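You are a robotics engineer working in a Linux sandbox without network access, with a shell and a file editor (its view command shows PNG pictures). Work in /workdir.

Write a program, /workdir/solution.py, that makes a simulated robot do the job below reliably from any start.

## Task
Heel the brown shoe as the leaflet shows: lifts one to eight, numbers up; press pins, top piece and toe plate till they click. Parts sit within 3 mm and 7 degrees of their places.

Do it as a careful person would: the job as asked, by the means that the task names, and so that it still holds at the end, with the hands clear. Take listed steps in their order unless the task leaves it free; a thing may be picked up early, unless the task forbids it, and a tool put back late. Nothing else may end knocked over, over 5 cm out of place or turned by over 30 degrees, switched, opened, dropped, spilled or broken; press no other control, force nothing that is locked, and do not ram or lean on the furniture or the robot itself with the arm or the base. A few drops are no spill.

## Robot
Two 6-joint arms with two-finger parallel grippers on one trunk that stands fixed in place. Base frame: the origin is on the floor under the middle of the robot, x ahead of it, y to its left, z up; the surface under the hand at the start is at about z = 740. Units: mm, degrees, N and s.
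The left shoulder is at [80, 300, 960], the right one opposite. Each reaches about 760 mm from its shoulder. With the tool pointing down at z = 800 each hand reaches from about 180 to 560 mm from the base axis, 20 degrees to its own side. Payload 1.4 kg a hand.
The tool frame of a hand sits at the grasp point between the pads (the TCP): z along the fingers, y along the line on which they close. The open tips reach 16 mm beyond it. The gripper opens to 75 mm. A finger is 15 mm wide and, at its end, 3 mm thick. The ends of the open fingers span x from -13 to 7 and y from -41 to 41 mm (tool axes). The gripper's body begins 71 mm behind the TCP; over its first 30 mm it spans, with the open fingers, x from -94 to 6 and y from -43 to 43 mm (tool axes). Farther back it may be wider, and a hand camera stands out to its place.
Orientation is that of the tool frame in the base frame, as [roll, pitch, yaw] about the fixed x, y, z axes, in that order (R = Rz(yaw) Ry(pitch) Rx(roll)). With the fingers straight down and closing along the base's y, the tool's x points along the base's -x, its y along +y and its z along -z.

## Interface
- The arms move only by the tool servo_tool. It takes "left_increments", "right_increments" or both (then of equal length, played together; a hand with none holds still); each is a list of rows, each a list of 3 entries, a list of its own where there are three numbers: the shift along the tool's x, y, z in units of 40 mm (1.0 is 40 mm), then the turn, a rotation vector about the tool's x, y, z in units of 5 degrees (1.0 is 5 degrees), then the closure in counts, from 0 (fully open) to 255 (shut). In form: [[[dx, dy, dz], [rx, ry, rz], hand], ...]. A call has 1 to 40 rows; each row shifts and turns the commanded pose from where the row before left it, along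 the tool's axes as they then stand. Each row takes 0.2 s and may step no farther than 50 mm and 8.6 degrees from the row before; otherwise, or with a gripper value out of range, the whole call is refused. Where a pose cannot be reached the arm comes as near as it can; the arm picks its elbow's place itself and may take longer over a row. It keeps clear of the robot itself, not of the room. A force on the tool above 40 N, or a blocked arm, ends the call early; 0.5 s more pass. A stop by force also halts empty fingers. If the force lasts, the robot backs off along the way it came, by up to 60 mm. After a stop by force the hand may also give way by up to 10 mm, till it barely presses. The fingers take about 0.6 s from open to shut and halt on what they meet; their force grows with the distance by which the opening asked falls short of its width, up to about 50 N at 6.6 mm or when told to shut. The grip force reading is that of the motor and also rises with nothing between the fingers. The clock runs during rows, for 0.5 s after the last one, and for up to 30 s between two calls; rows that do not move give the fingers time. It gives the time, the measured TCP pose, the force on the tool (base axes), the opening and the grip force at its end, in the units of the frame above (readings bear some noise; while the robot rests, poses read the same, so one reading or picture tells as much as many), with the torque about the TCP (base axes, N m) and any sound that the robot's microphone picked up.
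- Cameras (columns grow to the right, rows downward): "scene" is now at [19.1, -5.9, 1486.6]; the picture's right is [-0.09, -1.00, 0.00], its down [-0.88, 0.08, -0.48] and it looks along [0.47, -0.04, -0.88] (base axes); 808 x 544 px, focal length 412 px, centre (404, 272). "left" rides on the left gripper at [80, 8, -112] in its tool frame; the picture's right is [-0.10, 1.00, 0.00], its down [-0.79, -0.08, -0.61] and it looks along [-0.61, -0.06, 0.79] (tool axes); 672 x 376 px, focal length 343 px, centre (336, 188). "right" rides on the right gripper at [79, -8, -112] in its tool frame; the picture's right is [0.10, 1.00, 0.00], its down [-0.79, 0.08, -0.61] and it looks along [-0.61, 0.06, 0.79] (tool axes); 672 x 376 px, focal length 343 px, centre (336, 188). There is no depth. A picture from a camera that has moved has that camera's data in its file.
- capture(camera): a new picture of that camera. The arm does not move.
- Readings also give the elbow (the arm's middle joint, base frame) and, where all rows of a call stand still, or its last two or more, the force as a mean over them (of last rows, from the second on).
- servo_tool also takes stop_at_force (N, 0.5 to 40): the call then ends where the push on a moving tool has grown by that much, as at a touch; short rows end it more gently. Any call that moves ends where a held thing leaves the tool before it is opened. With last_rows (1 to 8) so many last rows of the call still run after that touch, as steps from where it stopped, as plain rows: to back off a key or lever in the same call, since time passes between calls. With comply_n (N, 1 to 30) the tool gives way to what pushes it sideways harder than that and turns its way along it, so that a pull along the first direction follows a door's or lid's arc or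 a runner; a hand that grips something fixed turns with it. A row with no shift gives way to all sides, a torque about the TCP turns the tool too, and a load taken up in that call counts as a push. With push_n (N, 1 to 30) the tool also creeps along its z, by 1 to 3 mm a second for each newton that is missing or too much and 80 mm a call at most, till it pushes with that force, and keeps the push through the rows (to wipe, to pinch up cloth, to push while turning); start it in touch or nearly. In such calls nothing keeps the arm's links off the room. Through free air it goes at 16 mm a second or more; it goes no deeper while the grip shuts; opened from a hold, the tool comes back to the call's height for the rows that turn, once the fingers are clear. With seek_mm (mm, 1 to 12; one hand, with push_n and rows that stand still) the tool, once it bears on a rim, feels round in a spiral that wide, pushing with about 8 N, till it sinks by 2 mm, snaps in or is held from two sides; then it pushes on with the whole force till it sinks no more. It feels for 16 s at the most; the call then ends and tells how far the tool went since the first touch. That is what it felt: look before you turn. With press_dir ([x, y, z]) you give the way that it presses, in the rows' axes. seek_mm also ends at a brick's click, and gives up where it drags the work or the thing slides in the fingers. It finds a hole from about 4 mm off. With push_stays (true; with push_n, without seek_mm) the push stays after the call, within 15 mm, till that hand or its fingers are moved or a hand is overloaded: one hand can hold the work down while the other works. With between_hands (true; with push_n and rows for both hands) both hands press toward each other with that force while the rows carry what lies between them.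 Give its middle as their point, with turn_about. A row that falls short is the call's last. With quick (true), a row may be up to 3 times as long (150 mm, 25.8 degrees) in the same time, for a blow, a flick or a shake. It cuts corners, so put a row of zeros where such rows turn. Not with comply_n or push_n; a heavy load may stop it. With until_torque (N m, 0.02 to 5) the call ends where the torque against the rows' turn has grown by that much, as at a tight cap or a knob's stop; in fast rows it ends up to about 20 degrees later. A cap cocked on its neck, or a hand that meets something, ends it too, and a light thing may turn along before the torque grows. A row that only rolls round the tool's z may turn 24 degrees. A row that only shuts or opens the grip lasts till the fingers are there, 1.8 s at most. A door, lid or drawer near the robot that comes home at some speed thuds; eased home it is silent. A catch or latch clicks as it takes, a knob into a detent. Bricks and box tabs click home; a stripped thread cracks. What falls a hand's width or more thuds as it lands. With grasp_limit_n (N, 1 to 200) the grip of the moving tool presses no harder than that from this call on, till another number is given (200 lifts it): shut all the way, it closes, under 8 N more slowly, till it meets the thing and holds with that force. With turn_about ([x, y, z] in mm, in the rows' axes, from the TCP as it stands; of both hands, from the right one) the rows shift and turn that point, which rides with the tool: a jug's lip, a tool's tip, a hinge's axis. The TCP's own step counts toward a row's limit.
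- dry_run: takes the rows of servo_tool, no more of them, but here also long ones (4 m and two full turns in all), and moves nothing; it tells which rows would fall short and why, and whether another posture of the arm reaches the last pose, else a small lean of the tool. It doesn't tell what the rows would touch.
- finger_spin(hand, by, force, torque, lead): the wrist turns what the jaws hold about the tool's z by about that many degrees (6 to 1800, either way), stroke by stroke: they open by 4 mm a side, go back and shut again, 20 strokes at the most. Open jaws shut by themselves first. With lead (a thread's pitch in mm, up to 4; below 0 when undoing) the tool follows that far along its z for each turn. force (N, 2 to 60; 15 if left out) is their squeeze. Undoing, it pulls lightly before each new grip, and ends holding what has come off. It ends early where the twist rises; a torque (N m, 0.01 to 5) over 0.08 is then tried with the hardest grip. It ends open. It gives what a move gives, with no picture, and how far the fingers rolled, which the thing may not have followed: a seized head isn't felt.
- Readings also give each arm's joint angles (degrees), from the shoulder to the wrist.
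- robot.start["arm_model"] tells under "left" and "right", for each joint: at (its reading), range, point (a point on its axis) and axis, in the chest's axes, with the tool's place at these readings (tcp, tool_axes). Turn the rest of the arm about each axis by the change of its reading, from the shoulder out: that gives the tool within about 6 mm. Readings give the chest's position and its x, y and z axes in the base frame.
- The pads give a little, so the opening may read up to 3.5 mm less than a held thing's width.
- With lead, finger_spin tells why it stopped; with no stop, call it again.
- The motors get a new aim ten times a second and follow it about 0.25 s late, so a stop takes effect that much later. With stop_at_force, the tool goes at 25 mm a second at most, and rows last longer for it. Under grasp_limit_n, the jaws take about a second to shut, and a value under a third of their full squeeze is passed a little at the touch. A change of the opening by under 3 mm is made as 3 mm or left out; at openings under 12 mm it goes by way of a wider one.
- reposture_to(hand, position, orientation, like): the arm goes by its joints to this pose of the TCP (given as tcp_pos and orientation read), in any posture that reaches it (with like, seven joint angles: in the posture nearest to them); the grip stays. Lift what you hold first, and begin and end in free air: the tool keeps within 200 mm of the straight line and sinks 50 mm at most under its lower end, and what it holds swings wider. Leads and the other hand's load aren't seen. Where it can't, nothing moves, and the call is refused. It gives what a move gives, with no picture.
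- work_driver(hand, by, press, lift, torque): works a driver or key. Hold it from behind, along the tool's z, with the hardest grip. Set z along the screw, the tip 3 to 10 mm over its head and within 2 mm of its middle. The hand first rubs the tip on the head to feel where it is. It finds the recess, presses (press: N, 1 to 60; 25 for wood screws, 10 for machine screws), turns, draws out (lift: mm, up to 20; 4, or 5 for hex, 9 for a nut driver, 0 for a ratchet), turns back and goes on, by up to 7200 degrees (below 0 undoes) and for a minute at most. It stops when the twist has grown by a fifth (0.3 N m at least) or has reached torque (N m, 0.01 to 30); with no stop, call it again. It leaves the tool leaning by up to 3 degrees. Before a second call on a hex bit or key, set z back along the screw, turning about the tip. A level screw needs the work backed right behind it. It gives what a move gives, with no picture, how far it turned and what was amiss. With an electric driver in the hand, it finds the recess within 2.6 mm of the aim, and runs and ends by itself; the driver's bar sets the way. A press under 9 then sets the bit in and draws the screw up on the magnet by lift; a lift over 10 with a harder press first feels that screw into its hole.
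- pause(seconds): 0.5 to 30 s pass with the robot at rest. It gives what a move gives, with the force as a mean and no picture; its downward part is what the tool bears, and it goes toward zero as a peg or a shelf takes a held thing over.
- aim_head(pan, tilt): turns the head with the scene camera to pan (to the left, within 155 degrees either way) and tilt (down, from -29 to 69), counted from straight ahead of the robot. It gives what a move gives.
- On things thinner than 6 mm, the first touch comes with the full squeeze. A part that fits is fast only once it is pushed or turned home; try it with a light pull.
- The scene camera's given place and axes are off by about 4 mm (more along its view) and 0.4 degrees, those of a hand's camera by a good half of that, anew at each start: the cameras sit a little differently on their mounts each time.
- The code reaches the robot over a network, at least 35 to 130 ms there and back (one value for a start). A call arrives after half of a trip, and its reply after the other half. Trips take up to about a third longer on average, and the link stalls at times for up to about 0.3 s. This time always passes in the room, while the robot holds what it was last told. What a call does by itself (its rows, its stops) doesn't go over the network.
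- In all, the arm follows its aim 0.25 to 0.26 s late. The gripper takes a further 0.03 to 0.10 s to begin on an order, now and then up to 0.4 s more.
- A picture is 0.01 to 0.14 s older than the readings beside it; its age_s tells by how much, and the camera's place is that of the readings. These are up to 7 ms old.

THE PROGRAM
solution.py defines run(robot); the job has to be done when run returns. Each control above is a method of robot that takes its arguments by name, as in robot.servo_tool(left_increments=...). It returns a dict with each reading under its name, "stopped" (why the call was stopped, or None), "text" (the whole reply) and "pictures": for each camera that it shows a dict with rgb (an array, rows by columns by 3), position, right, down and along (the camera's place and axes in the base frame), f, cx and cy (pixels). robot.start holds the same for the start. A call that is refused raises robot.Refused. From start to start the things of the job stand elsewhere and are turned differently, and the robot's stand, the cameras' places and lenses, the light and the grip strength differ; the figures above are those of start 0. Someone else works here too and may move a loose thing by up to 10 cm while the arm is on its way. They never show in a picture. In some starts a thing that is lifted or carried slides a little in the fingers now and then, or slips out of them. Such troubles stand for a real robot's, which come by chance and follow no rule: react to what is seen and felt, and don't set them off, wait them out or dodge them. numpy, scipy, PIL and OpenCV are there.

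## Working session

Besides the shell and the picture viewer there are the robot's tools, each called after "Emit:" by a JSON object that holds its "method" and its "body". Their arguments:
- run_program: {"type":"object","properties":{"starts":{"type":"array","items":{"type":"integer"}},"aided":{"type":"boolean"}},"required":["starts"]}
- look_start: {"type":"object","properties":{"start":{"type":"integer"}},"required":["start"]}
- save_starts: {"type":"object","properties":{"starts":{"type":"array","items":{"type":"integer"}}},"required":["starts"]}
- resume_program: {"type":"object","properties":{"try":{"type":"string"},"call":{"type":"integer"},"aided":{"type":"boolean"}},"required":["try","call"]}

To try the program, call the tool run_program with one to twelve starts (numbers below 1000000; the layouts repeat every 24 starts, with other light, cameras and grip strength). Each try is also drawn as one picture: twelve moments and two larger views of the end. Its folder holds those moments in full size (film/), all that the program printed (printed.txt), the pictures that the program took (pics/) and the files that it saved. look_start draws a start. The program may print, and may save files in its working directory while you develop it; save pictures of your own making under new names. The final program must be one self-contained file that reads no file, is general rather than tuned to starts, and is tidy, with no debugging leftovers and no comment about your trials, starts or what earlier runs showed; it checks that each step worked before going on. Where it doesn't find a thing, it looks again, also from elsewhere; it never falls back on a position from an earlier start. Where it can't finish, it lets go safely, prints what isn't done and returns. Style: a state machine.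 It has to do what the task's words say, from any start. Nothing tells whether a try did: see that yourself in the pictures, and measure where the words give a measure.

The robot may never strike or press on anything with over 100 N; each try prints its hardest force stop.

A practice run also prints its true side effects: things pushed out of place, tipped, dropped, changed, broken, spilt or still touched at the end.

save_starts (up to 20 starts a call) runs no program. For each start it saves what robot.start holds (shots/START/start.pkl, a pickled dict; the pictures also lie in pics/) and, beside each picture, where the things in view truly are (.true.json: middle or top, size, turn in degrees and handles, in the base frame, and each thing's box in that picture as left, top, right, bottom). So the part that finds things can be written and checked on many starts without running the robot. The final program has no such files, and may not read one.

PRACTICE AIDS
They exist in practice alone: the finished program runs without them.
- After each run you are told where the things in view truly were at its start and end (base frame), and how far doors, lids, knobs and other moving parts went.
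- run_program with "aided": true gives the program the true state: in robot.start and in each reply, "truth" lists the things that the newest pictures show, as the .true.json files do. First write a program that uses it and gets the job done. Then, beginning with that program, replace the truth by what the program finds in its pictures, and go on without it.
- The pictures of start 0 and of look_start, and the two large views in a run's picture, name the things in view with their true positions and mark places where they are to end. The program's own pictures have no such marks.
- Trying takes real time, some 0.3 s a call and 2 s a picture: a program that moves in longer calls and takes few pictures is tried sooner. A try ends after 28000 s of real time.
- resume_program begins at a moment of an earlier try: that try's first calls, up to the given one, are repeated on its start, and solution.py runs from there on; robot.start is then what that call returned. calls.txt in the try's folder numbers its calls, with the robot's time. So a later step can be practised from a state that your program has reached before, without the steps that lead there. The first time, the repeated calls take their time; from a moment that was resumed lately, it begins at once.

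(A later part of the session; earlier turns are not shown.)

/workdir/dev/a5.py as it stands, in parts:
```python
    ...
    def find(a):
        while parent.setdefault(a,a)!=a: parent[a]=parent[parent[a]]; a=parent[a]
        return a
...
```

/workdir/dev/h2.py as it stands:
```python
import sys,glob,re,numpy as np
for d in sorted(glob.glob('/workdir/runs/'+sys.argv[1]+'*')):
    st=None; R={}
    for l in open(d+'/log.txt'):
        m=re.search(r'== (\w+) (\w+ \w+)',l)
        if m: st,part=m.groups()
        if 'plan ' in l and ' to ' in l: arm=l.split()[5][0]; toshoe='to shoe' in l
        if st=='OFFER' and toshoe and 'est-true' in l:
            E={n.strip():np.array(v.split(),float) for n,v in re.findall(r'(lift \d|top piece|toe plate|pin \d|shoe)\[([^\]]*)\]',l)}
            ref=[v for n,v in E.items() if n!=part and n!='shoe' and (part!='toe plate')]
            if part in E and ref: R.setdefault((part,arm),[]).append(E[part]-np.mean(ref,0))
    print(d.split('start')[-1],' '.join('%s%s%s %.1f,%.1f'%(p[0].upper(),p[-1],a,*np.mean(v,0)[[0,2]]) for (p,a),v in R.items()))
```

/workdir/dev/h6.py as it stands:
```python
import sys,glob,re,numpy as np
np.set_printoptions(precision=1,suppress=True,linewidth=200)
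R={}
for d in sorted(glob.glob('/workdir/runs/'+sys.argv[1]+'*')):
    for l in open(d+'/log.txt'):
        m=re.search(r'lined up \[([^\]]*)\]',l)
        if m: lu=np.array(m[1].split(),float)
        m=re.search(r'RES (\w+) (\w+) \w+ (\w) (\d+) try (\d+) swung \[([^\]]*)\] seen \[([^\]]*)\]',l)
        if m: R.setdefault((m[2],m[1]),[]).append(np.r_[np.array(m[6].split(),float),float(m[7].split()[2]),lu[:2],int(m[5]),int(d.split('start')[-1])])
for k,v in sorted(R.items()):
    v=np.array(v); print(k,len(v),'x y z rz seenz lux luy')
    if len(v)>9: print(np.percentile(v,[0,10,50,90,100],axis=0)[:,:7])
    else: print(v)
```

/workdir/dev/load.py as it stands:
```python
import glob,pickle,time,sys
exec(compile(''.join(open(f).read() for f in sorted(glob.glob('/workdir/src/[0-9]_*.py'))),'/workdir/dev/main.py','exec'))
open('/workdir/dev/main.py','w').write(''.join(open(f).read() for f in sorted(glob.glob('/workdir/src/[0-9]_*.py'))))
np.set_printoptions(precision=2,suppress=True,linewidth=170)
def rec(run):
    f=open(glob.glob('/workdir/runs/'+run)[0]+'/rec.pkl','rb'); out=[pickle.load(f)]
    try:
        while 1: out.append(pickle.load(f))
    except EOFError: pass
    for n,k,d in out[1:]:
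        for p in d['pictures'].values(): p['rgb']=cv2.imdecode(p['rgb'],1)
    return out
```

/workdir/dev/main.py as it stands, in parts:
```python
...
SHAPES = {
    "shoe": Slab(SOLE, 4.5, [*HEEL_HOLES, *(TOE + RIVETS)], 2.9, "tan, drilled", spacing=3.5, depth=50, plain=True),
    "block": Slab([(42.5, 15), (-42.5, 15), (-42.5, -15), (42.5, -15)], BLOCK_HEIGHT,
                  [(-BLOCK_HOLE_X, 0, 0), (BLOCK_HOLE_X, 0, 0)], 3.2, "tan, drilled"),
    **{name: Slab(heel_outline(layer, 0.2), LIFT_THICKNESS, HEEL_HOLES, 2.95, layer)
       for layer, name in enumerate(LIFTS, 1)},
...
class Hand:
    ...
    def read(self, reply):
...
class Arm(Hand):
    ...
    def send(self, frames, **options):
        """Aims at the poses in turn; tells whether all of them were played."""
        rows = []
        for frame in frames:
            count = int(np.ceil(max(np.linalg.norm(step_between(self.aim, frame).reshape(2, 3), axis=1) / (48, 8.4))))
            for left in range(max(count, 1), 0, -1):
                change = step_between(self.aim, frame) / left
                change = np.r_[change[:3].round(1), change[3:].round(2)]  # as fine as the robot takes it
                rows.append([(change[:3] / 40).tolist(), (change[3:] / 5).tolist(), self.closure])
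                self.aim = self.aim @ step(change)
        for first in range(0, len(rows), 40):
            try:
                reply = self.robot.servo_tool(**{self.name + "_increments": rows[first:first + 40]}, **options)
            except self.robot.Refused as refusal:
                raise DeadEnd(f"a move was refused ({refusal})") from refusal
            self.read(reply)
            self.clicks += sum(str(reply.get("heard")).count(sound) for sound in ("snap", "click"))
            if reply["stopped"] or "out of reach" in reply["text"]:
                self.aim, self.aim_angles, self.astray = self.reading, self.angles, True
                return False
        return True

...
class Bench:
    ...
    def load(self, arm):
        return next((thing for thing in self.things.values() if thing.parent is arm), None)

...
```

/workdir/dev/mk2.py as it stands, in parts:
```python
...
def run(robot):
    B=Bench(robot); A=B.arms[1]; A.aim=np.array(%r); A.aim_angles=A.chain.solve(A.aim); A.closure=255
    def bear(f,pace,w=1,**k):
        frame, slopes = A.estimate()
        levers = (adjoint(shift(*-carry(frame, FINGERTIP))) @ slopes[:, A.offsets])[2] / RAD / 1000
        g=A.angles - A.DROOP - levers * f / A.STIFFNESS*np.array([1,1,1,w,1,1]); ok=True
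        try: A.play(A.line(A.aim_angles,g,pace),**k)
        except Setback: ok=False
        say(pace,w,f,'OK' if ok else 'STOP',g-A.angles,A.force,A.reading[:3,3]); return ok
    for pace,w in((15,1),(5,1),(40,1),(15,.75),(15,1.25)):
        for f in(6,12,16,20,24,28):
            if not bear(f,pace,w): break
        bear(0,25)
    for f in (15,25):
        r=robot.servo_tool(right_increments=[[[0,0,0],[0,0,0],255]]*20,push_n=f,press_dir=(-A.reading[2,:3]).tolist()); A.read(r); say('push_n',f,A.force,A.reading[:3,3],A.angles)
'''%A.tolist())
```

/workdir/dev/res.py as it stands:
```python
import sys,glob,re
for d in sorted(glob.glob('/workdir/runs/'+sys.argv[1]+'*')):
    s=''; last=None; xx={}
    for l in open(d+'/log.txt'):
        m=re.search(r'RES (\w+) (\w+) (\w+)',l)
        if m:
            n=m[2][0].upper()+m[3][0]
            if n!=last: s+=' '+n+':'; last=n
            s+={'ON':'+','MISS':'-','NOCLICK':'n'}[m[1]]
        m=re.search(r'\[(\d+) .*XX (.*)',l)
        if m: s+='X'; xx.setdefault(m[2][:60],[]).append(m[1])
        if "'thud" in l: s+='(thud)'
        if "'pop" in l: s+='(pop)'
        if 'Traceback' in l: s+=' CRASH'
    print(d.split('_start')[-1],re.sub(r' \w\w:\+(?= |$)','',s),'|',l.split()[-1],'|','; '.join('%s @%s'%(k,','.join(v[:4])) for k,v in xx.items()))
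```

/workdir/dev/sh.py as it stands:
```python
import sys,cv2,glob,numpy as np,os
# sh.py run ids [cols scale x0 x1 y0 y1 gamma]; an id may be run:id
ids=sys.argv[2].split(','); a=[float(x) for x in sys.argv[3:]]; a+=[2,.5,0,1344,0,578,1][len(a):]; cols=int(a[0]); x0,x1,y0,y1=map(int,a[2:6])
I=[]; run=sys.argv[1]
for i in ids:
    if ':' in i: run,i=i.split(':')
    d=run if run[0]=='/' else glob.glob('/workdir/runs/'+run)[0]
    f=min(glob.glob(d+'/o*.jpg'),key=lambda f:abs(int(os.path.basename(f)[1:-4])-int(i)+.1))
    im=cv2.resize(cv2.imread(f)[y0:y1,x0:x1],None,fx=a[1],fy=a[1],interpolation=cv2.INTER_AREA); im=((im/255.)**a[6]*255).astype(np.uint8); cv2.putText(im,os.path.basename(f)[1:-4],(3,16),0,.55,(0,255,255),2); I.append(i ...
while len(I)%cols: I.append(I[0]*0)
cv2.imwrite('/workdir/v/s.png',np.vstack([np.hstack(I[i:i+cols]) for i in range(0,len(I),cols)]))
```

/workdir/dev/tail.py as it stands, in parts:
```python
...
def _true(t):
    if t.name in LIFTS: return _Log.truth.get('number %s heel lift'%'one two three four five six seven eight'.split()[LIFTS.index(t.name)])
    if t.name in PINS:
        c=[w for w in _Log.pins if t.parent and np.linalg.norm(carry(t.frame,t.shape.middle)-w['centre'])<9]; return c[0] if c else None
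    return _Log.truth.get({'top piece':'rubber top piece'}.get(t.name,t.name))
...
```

```bash
cd /workdir; python dev/res.py 024; python dev/h6.py 024; python dev/h2.py 024
```

```text
24  Tp:++ | 998 | 
25  L1:+XX L2:----X+ L8:+X Tp:+XXX+ | 1534 | offer lift 2 the block is not where it was expected @109,119; offer lift 2 the lift 2 does not go on @197; pick top piece the top piece is not where it was expected @387; pick toe plate the toe plate is not where it was expected @436,448,464
27  Tp:++ | 1188 | 
28  Tp:+X----XXX | 1189 | pick toe plate the toe plate is not where it was expected @331,399,422; offer toe plate the toe plate does not go on @389
29  Tp:+n-++ | 1495 | 
31  Tp:-++ | 1333 | 
32  L5:----X-+ Tp:+n+----X----XXX | 1706 | offer lift 5 the lift 5 does not go on @271; offer toe plate the toe plate does not go on @505,550; pick toe plate the toe plate is not where it was expected @562,575
33  P1:+X L2:----X-+ L3:----X----X-+ Tp:++ | 1692 | offer pin 2 the pin 2 is not where it was expected @65; offer lift 2 the lift 2 does not go on @182; offer lift 3 the lift 3 does not go on @259,301
34  Tp:++ | 1004 | 
36  L1:+XX | 479 | pick lift 2 the lift 2 is not where it was expected @128; locate lift 2 the lift 2 is nowhere to be seen @166
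38  Tp:-+----X----XXX | 1247 | offer toe plate the toe plate does not go on @366,408; pick toe plate the toe plate is not where it was expected @419,442
42  L5:-+ L6:-+ Tp:+----X----XXX | 1425 | offer toe plate the toe plate does not go on @412,461; pick toe plate the toe plate is not where it was expected @473,492
('lift', 'MISS') 25 x y z rz seenz lux luy
[[-1.8 -3.4 -2.7 -0.3 -2.2 -0.6 -0.6]
 [-1.6 -2.1 -2.4 -0.3 -1.9 -0.4 -0.5]
 [-0.9 -1.4 -2.  -0.1 -1.6 -0.1  0.1]
 [ 0.   0.  -1.5  0.1 -1.2  0.4  0.5]
 [ 0.8  1.6 -1.3  0.3 -1.1  0.5  0.6]]
('lift', 'ON') 89 x y z rz seenz lux luy
[[ -1.6  -2.1 -13.   -0.6 -13.   -0.7  -0.8]
 [ -0.8  -0.5  -9.9  -0.3  -9.8  -0.5  -0.5]
 [ -0.2   0.3  -7.6   0.   -7.5  -0.1  -0.1]
 [  0.5   0.9  -6.    0.2  -5.9   0.4   0.5]
 [  1.2   1.7  -4.2   0.5  -4.1   0.6   0.7]]
('pin', 'ON') 24 x y z rz seenz lux luy
[[-1.2 -1.  -4.1 -1.9 -3.6 -0.8 -0.7]
 [-1.  -0.6 -4.  -1.2 -3.5 -0.5 -0.6]
 [-0.5 -0.1 -3.5  0.5 -2.9 -0.1 -0.2]
 [ 1.1  0.6 -2.8  2.  -2.5  0.1  0.4]
 [ 1.5  0.9 -2.8  2.6 -2.2  0.4  0.5]]
('toe', 'MISS') 28 x y z rz seenz lux luy
[[-0.9 -2.7 -1.8 -0.1 -1.4 -0.5 -0.7]
 [-0.5 -1.9 -0.4 -0.  -0.2 -0.4 -0.6]
 [ 0.5 -0.7  0.9  0.1  1.1  0.  -0.2]
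 [ 1.4  1.7  1.6  0.3  2.   0.3  0.2]
 [ 1.8  2.2  2.   0.4  2.3  0.3  0.4]]
('toe', 'ON') 7 x y z rz seenz lux luy
[[-0.1  0.1 -3.6  0.1 -3.1  0.  -0.4  0.  24. ]
 [ 0.1 -0.2 -3.8  0.1 -3.6 -0.  -0.5  0.  25. ]
 [-0.8  0.1 -3.1 -0.2 -2.8 -0.2 -0.2  0.  27. ]
 [-0.1  0.4 -3.2  0.2 -2.6 -0.  -0.   0.  29. ]
 [ 0.2  1.  -2.8 -0.3 -2.3  0.2  0.2  0.  31. ]
 [ 0.5  0.8 -3.   0.2 -2.5 -0.5 -0.3  0.  33. ]
 [-0.5  0.9 -2.8 -0.1 -2.3  0.4 -0.2  0.  34. ]]
('top', 'MISS') 3 x y z rz seenz lux luy
[[-0.8 -0.8 -1.2 -0.  -0.9  0.4  0.4  1.  29. ]
 [-0.1  0.4 -1.3  0.1 -0.9  0.2  0.4  0.  31. ]
 [ 0.1 -0.1 -0.9  0.1 -0.7 -0.   0.2  0.  38. ]]
('top', 'NOCLICK') 2 x y z rz seenz lux luy
[[-0.7  0.2 -2.3 -0.4 -1.6  0.2  0.5  0.  29. ]
 [-0.4  0.7 -2.2 -0.1 -2.1 -0.2  0.3  0.  32. ]]
('top', 'ON') 13 x y z rz seenz lux luy
[[-1.3 -1.2 -3.  -0.4 -2.6 -0.6 -0.2]
 [-0.9 -1.1 -2.8 -0.2 -2.3 -0.5 -0.1]
 [-0.1 -0.4 -2.3 -0.1 -1.9 -0.2  0.3]
 [ 0.6  0.7 -1.7  0.1 -1.4  0.4  0.5]
 [ 1.   1.5 -1.5  0.1 -1.3  0.6  0.6]]
24 P2l 0.7,-1.3 L1l -0.2,-0.9 L2r 1.1,-0.6 L3l 0.4,0.2 L4r 0.5,0.4 L5l 0.3,-0.2 L6l 1.2,-0.3 L7r 0.6,0.6 L8r 0.4,0.4 Tel 1.3,-0.6
25 P2l 0.2,-1.6 L1l 0.1,-0.8 L2l 0.9,-1.2 L3l 0.4,-0.4 L4l 0.3,-0.6 L5l 0.3,-0.4 L6l 0.5,-0.5 L7l 0.6,-0.5 L8r 1.0,0.2 Tel 0.6,-0.7
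27 P2l 1.0,-1.4 L1l 0.9,-0.8 L2l 0.6,-1.1 L3l 0.3,-0.2 L4l 0.5,-0.8 L5l 0.7,0.2 L6l 0.5,-0.3 L7l 0.5,0.1 L8l 0.7,-0.2 Tel 1.1,-0.6
28 P2l 0.4,-1.2 L1l 0.3,-0.4 L2r 0.2,-0.7 L3l 1.1,-0.4 L4r 0.5,-0.2 L5l 1.2,0.1 L6l 0.3,0.3 L7r 0.3,0.2 L8r 0.5,0.4 Tel 1.1,-0.5
29 P2l 1.2,-1.7 L1l 0.5,-1.2 L2l 0.9,-1.2 L3l 1.1,-0.8 L4l 0.7,-0.4 L5l 0.4,-0.0 L6l 0.8,0.1 L7l 1.3,-0.0 L8l 1.2,-0.1 Tel 1.4,-1.5
31 P2l 0.6,-0.9 L1l 0.2,-0.8 L2l 1.0,-1.5 L3l 0.3,-0.7 L4l 0.7,-0.7 L5l 0.6,0.4 L6l 1.2,-0.4 L7l 0.8,0.4 L8l 0.7,-0.4 Tel 1.3,-1.1
32 P2l 0.8,-1.4 L1l 0.2,-1.1 L2l 0.6,-1.3 L3l 0.8,-0.7 L4l 0.3,-0.5 L5l 1.2,-0.5 L6l 0.6,-0.3 L7l 0.5,0.2 L8l 0.4,-0.4 Tel 2.6,-2.7
33 L2l 1.2,-1.2 L3l 0.8,-0.3 L4l 0.8,-0.9 L5l 0.9,-0.1 L6l 0.0,-0.9 L7l -0.2,0.1 L8l 0.1,-0.4 Tel 0.4,-1.4
34 P2r 1.1,-1.2 L1l 0.2,-0.6 L2r 0.6,-0.7 L3l 1.0,-0.7 L4r 0.6,-0.4 L5l 0.7,-0.2 L6l 1.0,-0.2 L7r 0.7,0.1 L8r 0.9,-0.3 Ter 1.2,-1.0
36 P2l 0.7,-1.3 L1l 0.8,-1.4
38 P2l 0.6,-1.1 L1l 0.5,-1.0 L2r 0.6,-0.6 L3l 0.2,-0.7 L4r 0.7,-0.6 L5l 0.5,0.3 L6l 0.2,0.0 L7r 0.6,0.1 L8r 0.7,0.1 Tel 1.8,-1.0
42 P2l 0.3,-1.2 L1l 0.2,-0.8 L2l 0.7,-1.2 L3l 0.7,-1.0 L4l 0.8,-0.6 L5l 1.1,-0.3 L6l 1.1,-0.5 L7l 0.2,0.1 L8r 0.2,0.2 Tel 0.2,-0.9
```

```bash
cd /workdir; cat dev/lg.sh; for s in 33 25 32; do echo $s; grep "RES.*lift\|plan lift" runs/024_start$s/log.txt | grep "lift [235]" | cut -c1-130; done
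```

```text
# lg.sh run from to [width] [exclude]
awk -v a=$2 -v b=$3 '{n=substr($1,2)+0; if(n>=a&&n<=b)print}' /workdir/runs/$1/log.txt | grep -vE "${5:-zzz}" | grep -v "{'stops so far': [0-9]*}" | sed -e 's/  */ /g; s/\[ /[/g; s/ \]/]/g' | cut -c1-${4:-170}
33
[112 158] plan lift 2 right tilt 28 yaw 1 z 762.4 to block [ 22.  27. 125.   1. 102.  17.] [ 54.  36. 106.  20. 114.  48.]
[127 185] plan lift 2 left tilt 22 yaw 0 z 769.1 to shoe [ 47.  34. 108.  22. 104.  47.] [22. 36. 78. 46. 96. 23.]
[152 227] RES MISS lift 2 l 21 try 0 swung [-0.9 -0.6 -2.3  0. ] seen [-1.  -0.4 -1.9  0.6] tops [-0.   0.7 -0.1  1. ]
[163 243] RES MISS lift 2 l 20 try 1 swung [-0.3 -2.1 -2.7  0.1] seen [-0.6 -2.  -2.2  0.7] tops [-0.1  0.5 -0.1  0.7]
[174 258] RES MISS lift 2 l 20 try 2 swung [-0.8 -0.2 -2.1 -0.2] seen [-0.9 -0.  -1.8  0.9] tops [-0.3  0.2 -0.2  0.6]
[182 269] RES MISS lift 2 l 20 try 3 swung [ 0.8  0.2 -2.4 -0.1] seen [ 0.8 -0.  -1.9  1. ] tops [-0.2  0.2  0.   0.6]
[196 289] RES MISS lift 2 l 20 try 4 swung [-1.6 -0.1 -2.3 -0.2] seen [-1.3 -0.2 -1.9  0.7] tops [-0.3  0.3 -0.1  0.7]
[206 303] RES ON lift 2 l 18 try 5 swung [-0.1 -1.9 -8.4 -0.1] seen [-0.1 -1.1 -8.5  0.8] tops [-0.3  0.4 -0.1  0.8]
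[211 308] plan lift 3 left tilt 22 yaw 1 z 762.3 to shoe [ -1.  27. 123.   7.  88.   2.] [22. 36. 77. 47. 97. 23.]
[229 340] RES MISS lift 3 l 22 try 0 swung [-1.1 -1.7 -1.7 -0.1] seen [-1.  -1.  -1.4  1. ] tops [-0.1  0.7  0.3  1.2]
[239 353] RES MISS lift 3 l 20 try 1 swung [-0.6 -1.4 -1.3 -0. ] seen [-0.1 -1.3 -1.2  2. ] tops [-0.3 -0.   0.1  0.8]
[249 368] RES MISS lift 3 l 20 try 2 swung [ 0.3 -1.  -1.7  0.1] seen [-0.1 -0.8 -1.4  2. ] tops [-0.5 -0.2  0.   0.5]
[259 383] RES MISS lift 3 l 20 try 3 swung [-0.4 -1.2 -2.  -0.1] seen [ 0.  -1.8 -1.6  2.7] tops [-0.5 -0.6  0.1  0.5]
[270 398] RES MISS lift 3 l 20 try 4 swung [-1.2 -1.4 -1.9 -0.2] seen [-1.4 -2.3 -1.4  1.9] tops [-0.6 -0.5  0.1  0.4]
[281 414] RES MISS lift 3 l 20 try 5 swung [ 0.2 -1.9 -2.  -0.1] seen [-0.  -2.7 -1.6  2.8] tops [-0.6 -0.8 -0.1  0.4]
[291 428] RES MISS lift 3 l 20 try 6 swung [-0.7  1.6 -1.9 -0.3] seen [-0.8  0.6 -1.5  2.3] tops [-0.7 -0.8 -0.1  0.2]
[301 442] RES MISS lift 3 l 20 try 7 swung [-0.5 -2.3 -2.2 -0.3] seen [-0.6 -2.8 -1.8  2.6] tops [-0.7 -0.8 -0.1  0.4]
[307 455] plan lift 3 left tilt 19 yaw 1 z 761.0 to shoe [ -1.  29. 120.  12.  88.   2.] [22. 39. 72. 52. 96. 23.]
[326 486] RES MISS lift 3 l 19 try 8 swung [-1.4 -0.6 -1.9 -0.3] seen [-2.2 -1.4 -1.5  1.8] tops [-0.8 -0.8 -0.5  0. ]
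[335 498] RES ON lift 3 l 17 try 9 swung [-0.7 -0.6 -7.3  0. ] seen [-0.7 -0.8 -7.3  2.9] tops [-0.5 -0.8  0.1  0.4]
[378 567] plan lift 5 left tilt 22 yaw 1 z 761.6 to shoe [-0. 47. 88. 23. 88.  2.] [22. 36. 75. 49. 97. 23.]
[395 598] RES ON lift 5 l 23 try 0 swung [ 0.8 -0.5 -6.8  0.2] seen [-0.   0.4 -6.8  1. ] tops [-0.1  0.2 -0.   0.6]
25
[96 144] plan lift 2 right tilt 25 yaw 0 z 761.6 to block [ 22.  23. 132.   3.  99.  18.] [ 54.  30. 118.  10.  95.  11.]
[128 207] plan lift 2 right tilt 28 yaw 1 z 761.2 to block [ 24.  23. 133.  -0.  99.  18.] [ 54.  29. 120.   5.  96.  11.]
[145 238] plan lift 2 left tilt 16 yaw 39 z 768.9 to shoe [ 51.  35. 105.  41. 106.  88.] [24. 32. 82. 52. 96. 21.]
[165 276] RES MISS lift 2 l 16 try 0 swung [-1.  -1.5 -2.4 -0.1] seen [-0.4 -1.6 -1.9 -2.6] tops [ 0.1  0.7 -0.2 -0.2]
[173 288] RES MISS lift 2 l 17 try 1 swung [-1.5 -1.6 -2.4  0.3] seen [-0.7 -2.2 -1.6 -1. ] tops [ 0.2  0.6 -0.5  0.1]
[183 305] RES MISS lift 2 l 21 try 2 swung [-0.8  0.1 -1.9  0. ] seen [-0.4 -0.4 -1.4 -1.4] tops [-0.1  0.5 -0.7 -0.1]
[197 326] RES MISS lift 2 l 21 try 3 swung [-1.1 -1.9 -2.2 -0.3] seen [-0.7 -2.5 -1.8 -2.2] tops [ 0.2  0.6 -0.7 -0.1]
[209 345] RES ON lift 2 l 19 try 4 swung [-0.1 -0.4 -9.7  0. ] seen [-0.9 -0.2 -9.8 -2.5] tops [ 0.1  0.3 -0.4 -0.6]
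[214 350] plan lift 3 left tilt 22 yaw -0 z 762.1 to shoe [  0.  20. 134.   4.  90.  -1.] [25. 27. 90. 44. 99. 22.]
[228 377] RES ON lift 3 l 22 try 0 swung [ 0.4 -0.2 -7.5 -0.2] seen [-0.5  0.1 -7.5 -1.3] tops [-1.   0.5 -0.9  0.2]
[274 455] plan lift 5 left tilt 22 yaw 0 z 761.2 to shoe [  1.  39. 103.  17.  90.  -1.] [26. 27. 88. 46. 99. 22.]
[287 478] RES ON lift 5 l 20 try 0 swung [-0.4 -0.4 -6.4 -0.3] seen [-1.5  0.9 -6.4 -1.8] tops [-1.1  1.4 -0.9  0.9]
32
[114 160] plan lift 2 right tilt 25 yaw 0 z 762.4 to block [ 23.  23. 131.   4. 100.  19.] [ 54.  30. 117.  10.  96.  11.]
[131 191] plan lift 2 left tilt 16 yaw 40 z 769.4 to shoe [ 52.  35. 106.  40. 107.  94.] [24. 32. 84. 51. 97. 26.]
[147 218] RES ON lift 2 l 14 try 0 swung [ 0.1  0.6 -8.5 -0.2] seen [-0.1  0.7 -8.3 -1.3] tops [-0.2  0.2 -0.3 -0.2]
[152 222] plan lift 3 left tilt 22 yaw 0 z 761.4 to shoe [  1.  19. 136.   3.  91.   3.] [ 26.  26.  91.  43. 100.  27.]
[180 271] RES ON lift 3 l 21 try 0 swung [-0.2 -0.3 -8.3 -0.2] seen [-0.3  1.3 -8.2 -1.5] tops [-0.2  1.9 -0.3  1.6]
[227 346] plan lift 5 left tilt 22 yaw 0 z 760.0 to shoe [  1.  38. 104.  16.  91.   4.] [ 26.  26.  89.  45. 100.  27.]
[244 377] RES MISS lift 5 l 22 try 0 swung [-1.1 -1.7 -1.7  0.1] seen [-1.3 -0.5 -1.4  0.8] tops [-0.3  1.6 -0.3  1.9]
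[253 390] RES MISS lift 5 l 21 try 1 swung [-0.9 -3.4 -1.5 -0.3] seen [-2.2 -4.  -1.1 -1.9] tops [-0.8  0.3 -1.  -0.3]
[262 402] RES MISS lift 5 l 21 try 2 swung [-1.6 -0.4 -1.6 -0.1] seen [-2.  -1.9 -1.3 -1.5] tops [-1.1  0.1 -1.  -0.4]
[271 414] RES MISS lift 5 l 21 try 3 swung [-0.6 -0.2 -1.4 -0.1] seen [-1.  -1.6 -1.2  0.1] tops [-1.2 -0.8 -1.  -0.7]
[280 425] RES MISS lift 5 l 20 try 4 swung [-1.3 -0.9 -2.2 -0. ] seen [-2.5 -2.6 -1.7  0. ] tops [-1.2 -0.8 -1.  -0.8]
[291 440] RES ON lift 5 l 19 try 5 swung [-0.1 -0.9 -8.4 -0.1] seen [-0.7 -2.  -8.2  1. ] tops [-1.1 -1.  -0.9 -0.6]
```

```bash
cd /workdir; for s in 38 28; do echo $s; sed -n '/== PICK toe/,$p' runs/024_start$s/log.txt | grep "RES\|plan\|XX\|inhand\|opening\|follow" | cut -c1-190 | head -22; done
```

```text
38
[318 492] plan toe plate right tilt 22 yaw 1 z 762.8 to shoe [ 22.  17. 139.   2.  97.  17.] [13. 29. 81. 47. 95. 11.]
[326 512] opening 29.8
[328 517] follow toe plate True ['0.53/1.00 [ 0.4 -1.6 -2.7 -2.3  1.4  0.9]', '0.86/1.00 [-0.2  1.9 -0.3  0.7 14.4  0.1]']
[337 529] RES MISS toe plate r 27 try 0 swung [-0.5 -0.2  1.2 -0.1] seen [ 0.8 -0.3  1.9 -0.2] tops [-0. -0. -0.  0.]
[338 530] inhand [-0.27  1.61  0.1   0.71 13.93  0.08]
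[346 542] RES MISS toe plate r 25 try 1 swung [ 0.1 -1.3  1.5  0.1] seen [ 0.9 -2.3  2.   0. ] tops [ 0.  0. -0.  0.]
[347 543] inhand [-0.21  1.51 -0.    0.68 13.86  0.27]
[354 551] RES MISS toe plate r 25 try 2 swung [1.4 1.3 2.  0.3] seen [1.2 0.3 2.3 0.2] tops [ 0.  0.  0. -0.]
[357 555] inhand [-0.21  1.39 -0.11  0.62 13.87  0.3 ]
[366 569] RES MISS toe plate r 26 try 3 swung [ 0.4 -0.9  1.8  0.1] seen [ 1.8 -1.   2.1  0.1] tops [ 0.  0. -0. -0.]
[366 569] XX offer toe plate the toe plate does not go on
[378 584] RES MISS toe plate r 25 try 4 swung [-0.9  0.2  1.6  0. ] seen [ 0.2 -0.5  2.  -0.1] tops [ 0.  0. -0.  0.]
[380 587] inhand [-0.21  1.21 -0.29  0.46 13.89  0.33]
[387 595] RES MISS toe plate r 26 try 5 swung [ 1.  -2.1  1.3  0.3] seen [ 1.7 -3.   1.8  0.2] tops [-0.  0. -0.  0.]
[388 596] inhand [-0.18  1.12 -0.36  0.42 13.89  0.29]
[395 605] RES MISS toe plate r 25 try 6 swung [0.8 1.7 1.7 0. ] seen [ 1.1  1.2  2.  -0. ] tops [-0. -0.  0.  0.]
[397 607] inhand [-0.16  1.08 -0.36  0.31 13.93  0.44]
[408 623] RES MISS toe plate r 25 try 7 swung [ 0.8 -1.9  1.2 -0.1] seen [ 1.9 -2.4  1.6 -0. ] tops [-0.  0.  0. -0.]
[408 623] XX offer toe plate the toe plate does not go on
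[416 639] plan toe plate right tilt 19 yaw 1 z 768.3 to shoe [ 22.  18. 135.   8.  96.  18.] [13. 32. 76. 52. 94. 11.]
[419 643] follow toe plate False ['0.46/1.00 [-8.8  0.3 -4.6  1.2 -3.  -1.9]', '0.46/0.98 [-10.7   1.3   0.4   0.   -3.8   0.9]']
[419 643] XX pick toe plate the toe plate is not where it was expected
28
[324 498] plan toe plate right tilt 22 yaw 1 z 762.0 to shoe [ 18.  24. 128.   6.  96.  18.] [11. 42. 60. 55. 93. 12.]
[331 516] XX pick toe plate the toe plate is not where it was expected
[335 520] plan toe plate right tilt 25 yaw -0 z 760.4 to shoe [ 18.  24. 131.   1.  97.  18.] [11. 38. 67. 49. 94. 12.]
[342 535] opening 30.0
[354 553] RES MISS toe plate r 24 try 0 swung [ 1.  -0.7 -0.1  0. ] seen [ 1.3 -1.1  0.5 -0.3] tops [-0.4  1.  -0.4 -0.2]
[356 555] inhand [-0.04 -0.28 -1.58 -0.86  8.09 -0.14]
[367 571] RES MISS toe plate r 24 try 1 swung [ 1.3 -1.7 -0.   0.2] seen [ 1.8 -2.4  0.6 -0. ] tops [ 0. -0.  0. -0.]
[369 574] inhand [-0.06  0.32 -1.18 -0.48  8.96  0.36]
[377 584] RES MISS toe plate r 25 try 2 swung [ 0.4  1.7 -1.   0. ] seen [ 0.8  0.9 -0.5 -0.2] tops [ 0. -0.  0.  0.]
[378 585] inhand [-0.12  0.52 -1.06 -0.47  9.2   0.35]
[389 601] RES MISS toe plate r 25 try 3 swung [ 0.8 -0.7  0.5 -0. ] seen [ 2.  -1.3  0.9 -0. ] tops [-0. -0.  0. -0.]
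[389 601] XX offer toe plate the toe plate does not go on
[396 614] plan toe plate right tilt 28 yaw 1 z 768.4 to shoe [ 19.  21. 133.  -2.  98.  18.] [12. 35. 73. 43. 94. 12.]
[399 619] follow toe plate False ['0.43/1.00 [ -6.7   2.3 -10.9  -3.6   0.4  -1. ]', '0.43/1.00 [ -6.7   1.9 -11.3  -3.6  -0.2  -0.9]']
[399 619] XX pick toe plate the toe plate is not where it was expected
[419 640] plan toe plate right tilt 31 yaw -3 z 755.6 to shoe [ 20.  24. 135.  -9. 102.  21.] [12. 32. 78. 37. 95. 12.]
[422 646] follow toe plate False ['0.52/1.00 [-0.1 -3.2 -6.8 -0.4 -3.8  3.2]', '0.49/1.00 [ 0.2 -1.8 -7.2 -1.4  4.2  3.2]']
[422 646] XX pick toe plate the toe plate is not where it was expected
```

```bash
cd /workdir; sh dev/lg.sh 024_start38 318 330 260 "est-true"; grep "est-true" runs/024_start38/log.txt | awk '{n=substr($1,2)+0; if(n>=318&&n<=338)print}' | sed 's/est-true.*toe plate/ /' | cut -c1-120; python dev/sh.py 024_start38 321,325,328,335,419,024_start28:327,330,344,024_start25:433,435,445,024_start42:372 4 0.7 380 960 20 420
```

```text
[318 492] look l shoe:0.97/0.58[-0.2 -0.2 0.1 -0. 0. -0.] ~L8:0.79/0.18 top piece:0.94/1.00[0. 0.5 0.3 -0.1 0.1 -0.]
[318 492] tops [-0. -0. 0. 0.]
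[318 492] == PICK toe plate 
[318 492] plan toe plate right tilt 22 yaw 1 z 762.8 to shoe [22. 17. 139. 2. 97. 17.] [13. 29. 81. 47. 95. 11.]
[321 501] settle [0, 1, 2, 3, 4, 5] [22. 12. 138. 8. 98. 18.] dq [-0.02 -0.09 -0.02 -0.04 0.06 0.16] dp [0.65 0.05 0.56]
[322 501] look r toe plate:0.81/1.00[-0.5 0.7 0.2 0.2 -0.1 -0.7] block:0.87/0.99
[323 504] settle [2, 3, 4, 5] [22. 17. 139. 2. 98. 18.] dq [-0.05 0.19 -0.14 0.21 -0.2 -0.14] dp [-0.49 0.05 -0.64]
[324 506] settle [3, 4, 5] [22. 17. 139. 2. 98. 18.] dq [0.1 0.03 0.01 0.09 0. 0.] dp [-0.69 0.27 -0.28]
[325 506] look r toe plate:0.75/1.00[0. 0.3 0.5 -0. -0. -0.2] block:0.87/0.93
[325 506] lined up [0.53 0.21 -0.21 0.04 -0.06 -0.27] -0.3
[326 512] opening 29.8
[326 512] == OFFER toe plate 
[327 517] settle [0, 1, 2, 3, 4, 5] [13. 29. 75. 54. 94. 11.] dq [0.02 -0.09 -0.17 0.09 -0.08 -0.15] dp [0.25 0.35 1.47]
[328 517] look r shoe:0.96/0.58[0.4 0.4 -1.3 0.1 0.1 0.1] ~toe plate:0.50/1.00[0.2 -1.7 -2.7 -0.6 1.6 0.3]
[328 517] follow toe plate True ['0.53/1.00 [0.4 -1.6 -2.7 -2.3 1.4 0.9]', '0.86/1.00 [-0.2 1.9 -0.3 0.7 14.4 0.1]']
[329 519] settle [0, 2, 3, 4, 5] [8. 25. 85. 43. 80. 11.] dq [0.08 -0.37 -0.45 0.27 0.24 0.07] dp [1.06 0.13 4.89]
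[330 522] settle [2, 3, 4, 5] [8. 25. 87. 40. 80. 11.] dq [0.04 0.16 -0.05 -0.14 -0.06 0.03] dp [0.6 0.55 -0.73]
[318 492]   est-true lift 8[-0.9  0.8  0.1] top piece[-1.6  0.3 -0.2] pin 1[-0.1  0.9 -0.8] pin 2[ 0.   0.9 -0.8] true [
[322 501]    [-0.6  0.5  3.8] true [([344.0, -197.0, 757.0], -90.0, 0)]
[325 506]    [-0.6  0.1  3.9] true [([344.0, -197.0, 757.0], -90.0, 0)]
[328 517]    [1.1 1.4 2. ] true [([503.0, -202.0, 937.0], -91.0, 15)]
[332 524]    [-1.1  0.1  2.8] true [([507.0, -200.0, 920.0], -91.0, 3)]
[334 527]    [-1.3  0.3  3.3] true [([506.0, -201.0, 919.0], -91.0, 3)]
[337 529]    [-0.8  0.2  2.3] true [([505.0, -201.0, 914.0], -91.0, 2)]
```

View /workdir/v/s.png

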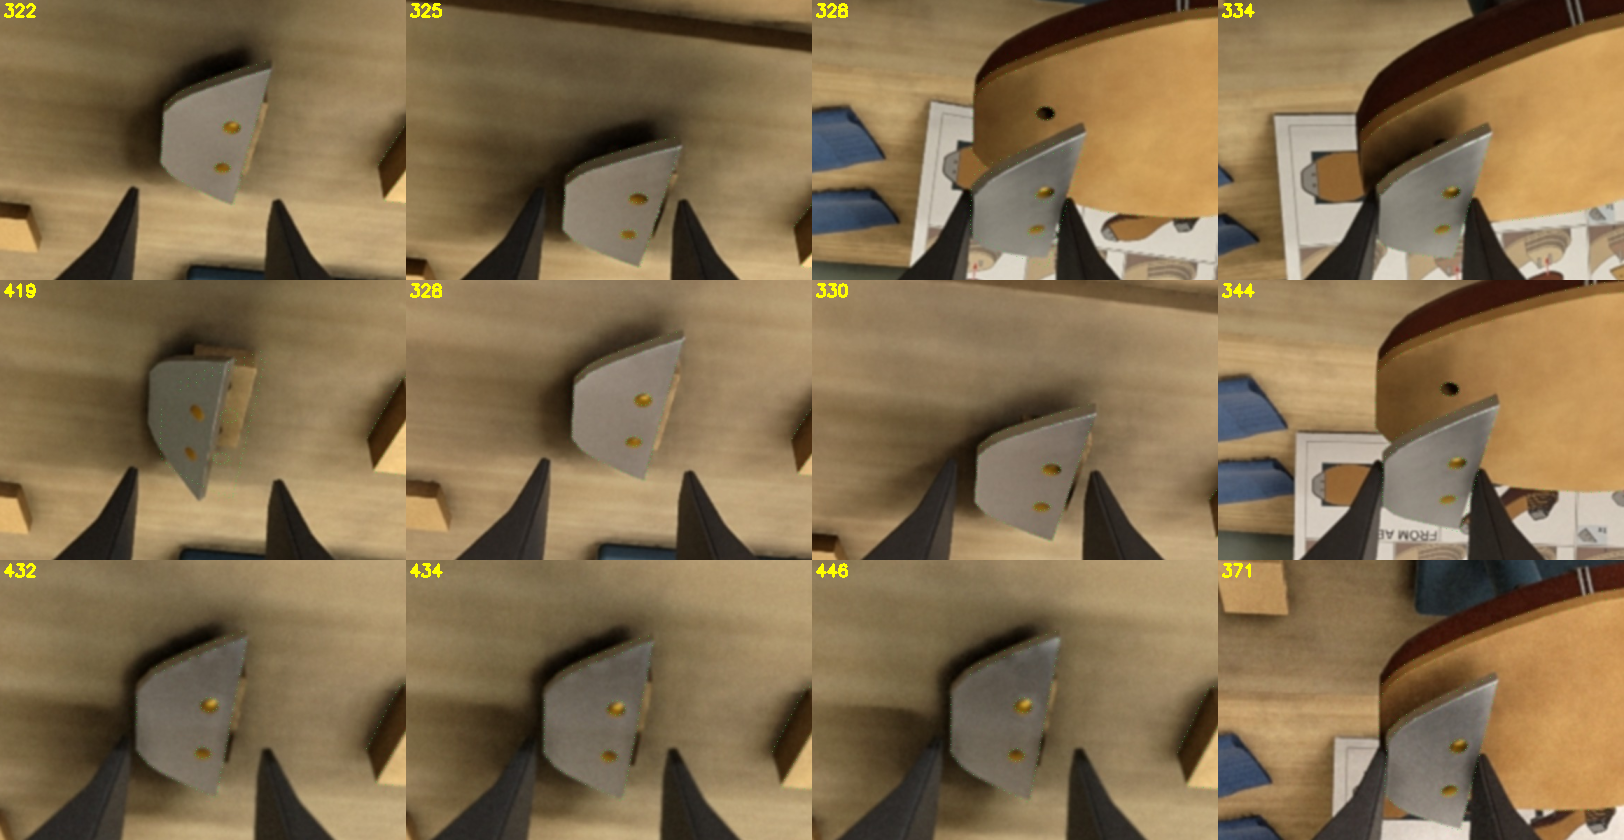

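```bash
cd /workdir/dev; cat > i5.py <<'EOF'
from load import *
import re
for d in sorted(glob.glob('/workdir/runs/024*')):
    L=open(d+'/log.txt').read(); i=L.find('== PICK toe')
    if i<0: continue
    c0=int(re.findall(r'\[(\d+) ',L[:i])[-1]); f=open(d+'/rec.pkl','rb'); pickle.load(f); c=0; s=''
    try:
        while c<c0+16:
            n,kw,r=pickle.load(f); c+=1
            if c>c0 and n=='servo_tool' and 'right_increments' in kw and kw['right_increments'][0][2]==255: s+=' %.1f'%r['right_opening']
    except EOFError: pass
    print(d[-2:],s,re.findall(r'inhand (.*)',L[i:])[:1])
EOF
python i5.py; cd ..; sh dev/lg.sh 024_start36 108 132 230 "est-true|settle"; sh dev/lg.sh 024_start25 105 120 230 "est-true|settle"; sh dev/lg.sh 024_start25 384 388 200 "est-true|settle";  sh dev/lg.sh 024_start33 58 68 230 "settle"
```

```text
24  29.8 27.9 27.9 27.9 ['[ 0.11  0.42 -1.66  0.3   4.06 -0.33]']
25  30.4 ['[ 0.92 -4.11 -6.33 -1.4  13.54 -0.18]']
27  30.1 27.9 27.9 27.9 27.9 27.9 ['[ 0.05 -0.07 -2.49 -0.35  3.78 -0.43]']
28  30.4 ['[-0.04 -0.28 -1.58 -0.86  8.09 -0.14]']
29  30.3 27.9 27.9 27.9 27.9 27.9 27.9 27.9 ['[ 0.11 -1.92 -2.28 -1.89  5.3  -0.16]']
31  30.2 27.9 27.9 27.9 27.9 27.9 27.9 ['[ 0.05  0.68 -2.3  -0.79  4.48 -0.04]']
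32  30.2 27.8 27.8 27.8 27.8 27.8 ['[-0.07  0.38 -0.7  -0.44  8.52  0.3 ]']
33  30.1 27.9 27.9 27.9 27.9 27.9 27.9 27.9 ['[ 0.13 -0.93 -2.3  -0.95  4.67  0.05]']
34  30.2 28.0 28.0 28.0 28.0 28.0 28.0 ['[-0.08  2.05 -1.62  0.7   4.17 -0.34]']
38  29.8 27.9 27.9 27.9 27.9 27.9 ['[-0.27  1.61  0.1   0.71 13.93  0.08]']
42  30.3 27.9 27.9 27.9 27.9 27.9 27.9 ['[-0.08 -0.65 -0.67  0.22  6.08  0.26]']
[109 166] look r L2:0.88/0.94[-0.1 -0.3 -0.2 0.2 0.1 -0.] L4:0.94/0.26 L8:0.92/1.00 L7:0.95/0.77 toe plate:0.81/0.23
[109 166] lined up [0.05 -0.05 -0.03 -0.17 0.3 0.17] -1.2
[110 168] opening 66.5
[110 168] == OFFER lift 2 
[112 174] look r block:0.94/0.59 L5:0.84/1.00 L8:0.90/1.00 top piece:0.86/1.00 toe plate:0.92/1.00 ~L3:0.94/0.14 L2:0.82/1.00[-0. -1.4 -0.5 -0.2 0.2 0.4]
[114 176] look r block:0.94/0.41 L5:0.84/1.00 L8:0.87/1.00 top piece:0.87/1.00 toe plate:0.93/1.00 ~L3:0.95/0.16 L2:0.86/1.00[0. 0.3 0.1 0.5 0. -0.1]
[114 176] lined up [-0.12 0.8 0. 0.99 0. 0.17] 8.0
[116 179] swing -8.0 missing 3.5 [1.41 -0.57 4.31 0.55 -0.21 0.19] [-2.7 -2.7 5.8]
[116 179] inhand [0.03 -1.17 0.89 -0.39 0.31 0.29]
[117 180] == PICK lift 2 
[117 180] plan lift 2 left tilt 22 yaw 1 z 769.3 to shoe [52. 41. 96. 29. 106. 54.] [28. 41. 68. 50. 99. 31.]
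[121 189] look l block:0.98/0.28 L2:0.90/1.00[2.2 -0.4 0.4 0.5 -0.3 0.1] ~L8:0.94/0.18 toe plate:0.89/1.00 top piece:0.80/0.89 L5:1.00/0.51
[123 192] look l block:0.87/0.26 L2:0.82/0.98[-0. -0.1 -0.2 0.2 -0. 0.1] L8:1.00/0.30 toe plate:0.92/1.00 top piece:0.83/0.75 L5:0.89/0.44
[125 195] look l block:0.89/0.25 L2:0.84/0.96[-0. -0.1 -0.2 0.1 0. -0.] L8:0.96/0.23 toe plate:0.87/1.00 top piece:0.85/0.73 L5:0.89/0.44
[125 195] lined up [-0.8 -1.42 0.31 0.01 -1.16 -0.05] 8.5
[127 197] swing -9.5 missing 5.6 [6.4 -2.73 4.37] [-3.5 3.6 7.3]
[128 202] XX pick lift 2 the lift 2 is not where it was expected
[128 202] == RECOVER lift 2 the lift 2 is not where it was expected
[130 205] swing 12.0 missing -1.0 [-0.5 -0.1 -1.9]
[105 163] opening 66.6
[105 163] == OFFER lift 2 
[107 168] look r top piece:0.62/0.51 block:0.62/0.57 L2:0.69/1.00[-0.1 -0.7 -0.2 0.1 0.2 0.1]
[109 171] look r ~block:0.56/0.38 ~top piece:0.58/0.41 L2:0.78/1.00[0. 0.1 0.1 0.1 0.1 0.2]
[109 171] follow block False ['0.60/0.37 [0.2 -0.5 -0.8 -0. 0. -1.2]', '0.60/0.37 [0.4 -0.8 -1.1 0. 0.4 -1.5]']
[109 171] XX offer lift 2 the block is not where it was expected
[109 171] == RECOVER lift 2 the block is not where it was expected
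[111 173] swing 12.0 missing -0.5 [2.1 -8.95 19.59 -2.57 -0.87 0.3] [-0.3 1.1 -2.]
[114 179] look l top piece:0.87/1.00 toe plate:1.00/1.00 shoe:1.00/0.22[-0.5 0.1 -1.6 0.3 0.1 -0.2]
[114 179] found block [297.7 14.27 764.48] 90.2
[114 179] == OFFER lift 2 
[117 187] look r block:0.79/0.58 top piece:0.70/0.48 L2:0.75/1.00[-0.1 -0.2 -0.2 -0.2 -0.1 -0.2]
[119 189] look r ~block:0.56/0.39 ~top piece:0.50/0.41 L2:0.73/1.00[-0. -0.1 -0.1 0.1 -0.1 0.2]
[119 189] follow block False ['0.62/0.39 [0.6 -0. -0.4 -0. 0. -1.2]', '0.62/0.39 [0.6 -0. -0.5 -0.1 0.2 -1.4]']
[119 189] XX offer lift 2 the block is not where it was expected
[119 189] == RECOVER lift 2 the block is not where it was expected
[387 652] look l ~top piece:0.38/1.00[-1.8 -2.1 2.2 -0.6 0.5 0.3] block:0.99/0.87
[387 652] follow top piece False ['0.38/1.00 [-1.3 -5.2 -1.1 -0.2 0.1 0.5]', '0.71/1.00 [-7.1 -9. -3.1 0.3 -0.1 -0.3]']
[387 652] XX pick top piece the top piece is not where it was expected
[387 652] == RECOVER top piece the top piece is not where it was expected
[59 87] look l shoe:0.99/0.78[1. 0.2 0.3 0.1 -0. 0.1] pin 1:0.98/1.00 pin 2:1.00/0.53[-0.1 -0.2 -0.1 0.5 -0.2 -0.]
[59 87] est-true true []
[61 90] look l shoe:0.99/0.80[0.2 -0. -0.2 0.1 0. 0.1] pin 1:0.93/1.00 pin 2:0.95/0.53[-0.1 -0.1 -0.1 0.2 -0.5 -0.]
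[61 90] est-true true []
[61 90] lined up [-0.54 -0.13 0. 0.22 -0.52 0.45] 6.1
[64 94] swing -13.1 missing 2.3 [-1.03 -0.41 6.9 0.49 -0.69 0.35] [-1.7 0.1 3.8]
[65 94] look l shoe:0.99/0.80[-0.2 0.2 -0.8 0.1 0. -0.1] pin 1:0.95/1.00 ~pin 2:0.59/0.53[0. -0.1 -0. -0.2 -0.6 -0.]
[65 94] est-true true []
[65 94] follow pin 2 False ['0.62/0.53 [0. -0.1 -0.2 0.6 -1.2 -0.]', '0.53/0.51 [-1.9 -1.2 -2.3 7.3 2.1 -0.]']
[65 94] XX offer pin 2 the pin 2 is not where it was expected
[65 94] == RECOVER pin 2 the pin 2 is not where it was expected
[67 96] swing 12.0 missing -4.6 [-2.62 -3.17 23.9 -1.02 0.76 0.47] [4.3 -2.2 0.5]
[67 96] == OFFER pin 2 
```

```bash
cd /workdir; python dev/sh.py 024_start25 107,109,387,024_start33:65 2 1 300 1100 0 440
```

```text
(no output)
```

View /workdir/v/s.png

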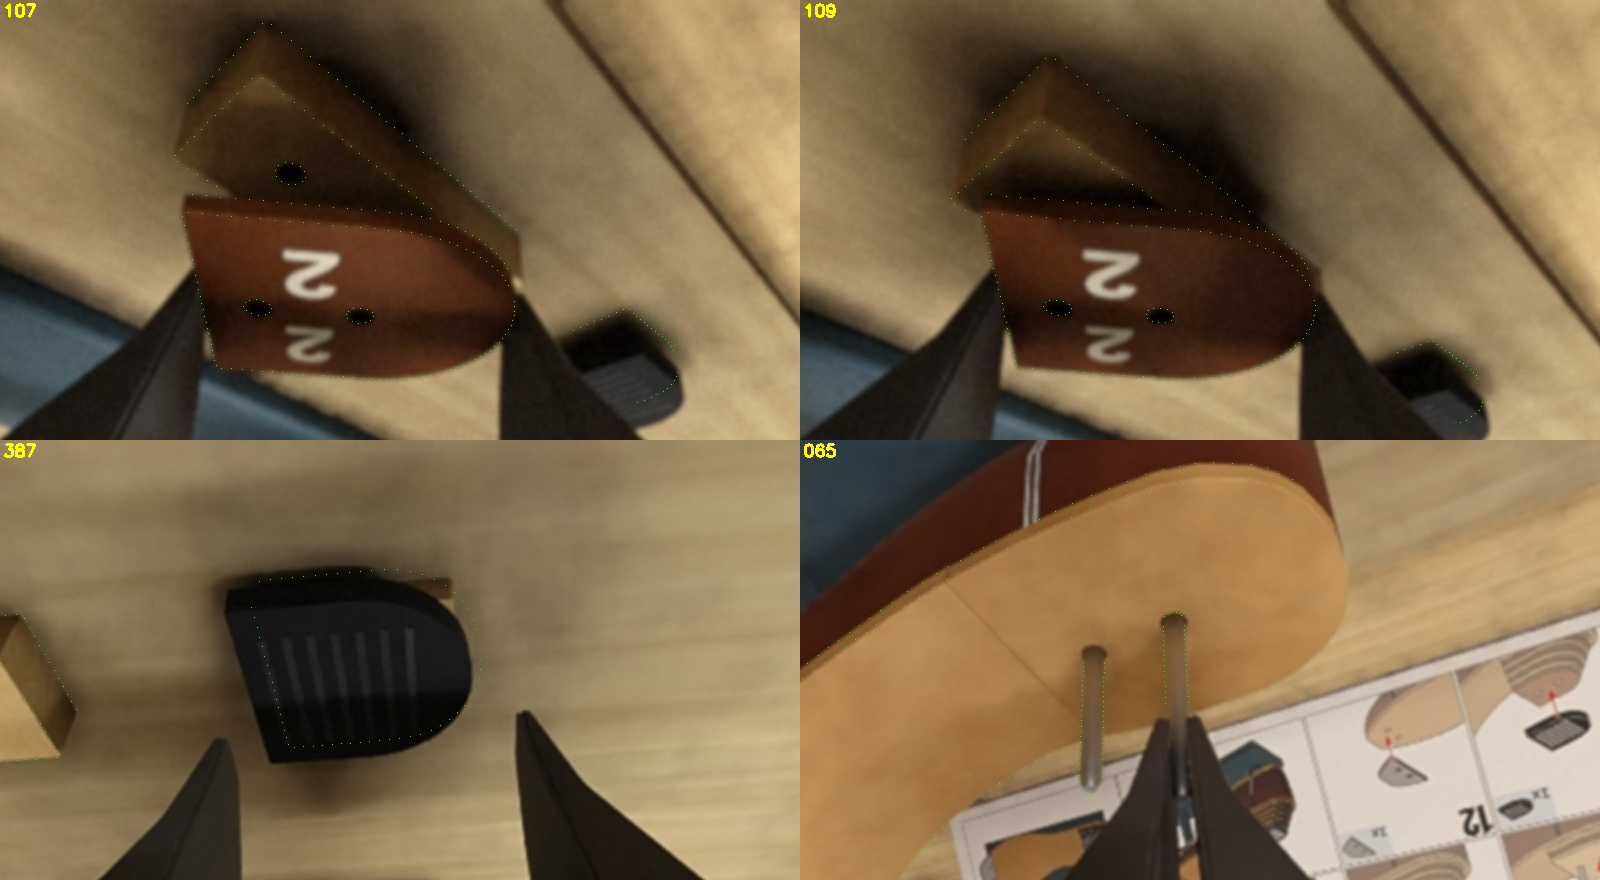

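```bash
cd /workdir/dev; cat > mv.py <<'EOF'
"""true moves of things before they are picked (aided runs)"""
from load import *
import re
W='one two three four five six seven eight'.split()
for d in sorted(glob.glob('/workdir/runs/'+sys.argv[1]+'*')):
    L=open(d+'/log.txt').read(); f=open(d+'/rec.pkl','rb'); r=pickle.load(f); c=0; last={}; s=''
    pick={}
    for m in re.finditer(r'\[(\d+) \d+\] == OFFER (\w+ \w+)',L): pick.setdefault(m[2],int(m[1]))
    try:
        while 1:
            for t in r.get('truth') or []:
                n=t['name']; n='lift %d'%(W.index(n.split()[1])+1) if 'heel lift' in n else n.replace('rubber ','')
                if n in SHAPES and c<pick.get(n,9999) or 'lasted' in n:
                    p=np.r_[t['centre'],t['yaw']]
                    if n in last and np.abs(p-last[n]).max()>1.5: s+=' %s@%d%s'%(n,c,p-last[n]); last[n]=p
                    last.setdefault(n,p)
            _,kw,r=pickle.load(f); c+=1
    except EOFError: pass
    print(d.split('start')[-1],s)
EOF
python mv.py 024; python mv.py 021; grep -h "follow.*True" ../runs/02[14]*/log.txt | grep -v toe | sed -e 's/  */ /g' | cut -c1-150 | head -30
```

```text
24 
25 
27 
28 
29 
31 
32 
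33 
34 
36 
38 
42 
24 
25 
26 
27 
28  top piece@339[ 0. -1.  0. -2.]
30 
32 
34 
35 
36 
43  lift 1@81[ 0. -4. 10.  0.] lift 1@82[ 0. -3.  1.  2.] lift 1@83[ 0. -3.  0. -2.] lift 1@86[  0.   4. -11.   2.]
46 
[632 895] follow top piece True ['0.77/1.00 [-0.9 -1.3 -1.4 -0.2 -0.5 1.2]']
[190 289] follow lift 4 True ['0.75/0.69 [ 0.2 1.9 -1.6 -2.8 0.4 -1.3]']
[231 354] follow lift 6 True ['0.72/1.00 [ 0. 2.2 -2.2 1.2 0.5 -2.4]', '0.98/1.00 [-0. -0.2 -3.6 2.6 0.8 -0.1]']
[231 375] follow lift 2 True ['0.82/0.98 [ 1.9 -3.3 -1. -0.2 -0.2 -0.1]']
[145 233] follow lift 2 True ['0.92/1.00 [ 0. -0.5 -1.6 6.4 -0.4 1.6]']
[268 422] follow top piece True ['0.98/1.00 [-3. 3.2 7.1 -0. -0.1 0.6]']
[147 225] follow lift 3 True ['0.96/1.00 [ 0.2 2.1 -0.4 0.8 0.4 2.7]']
```

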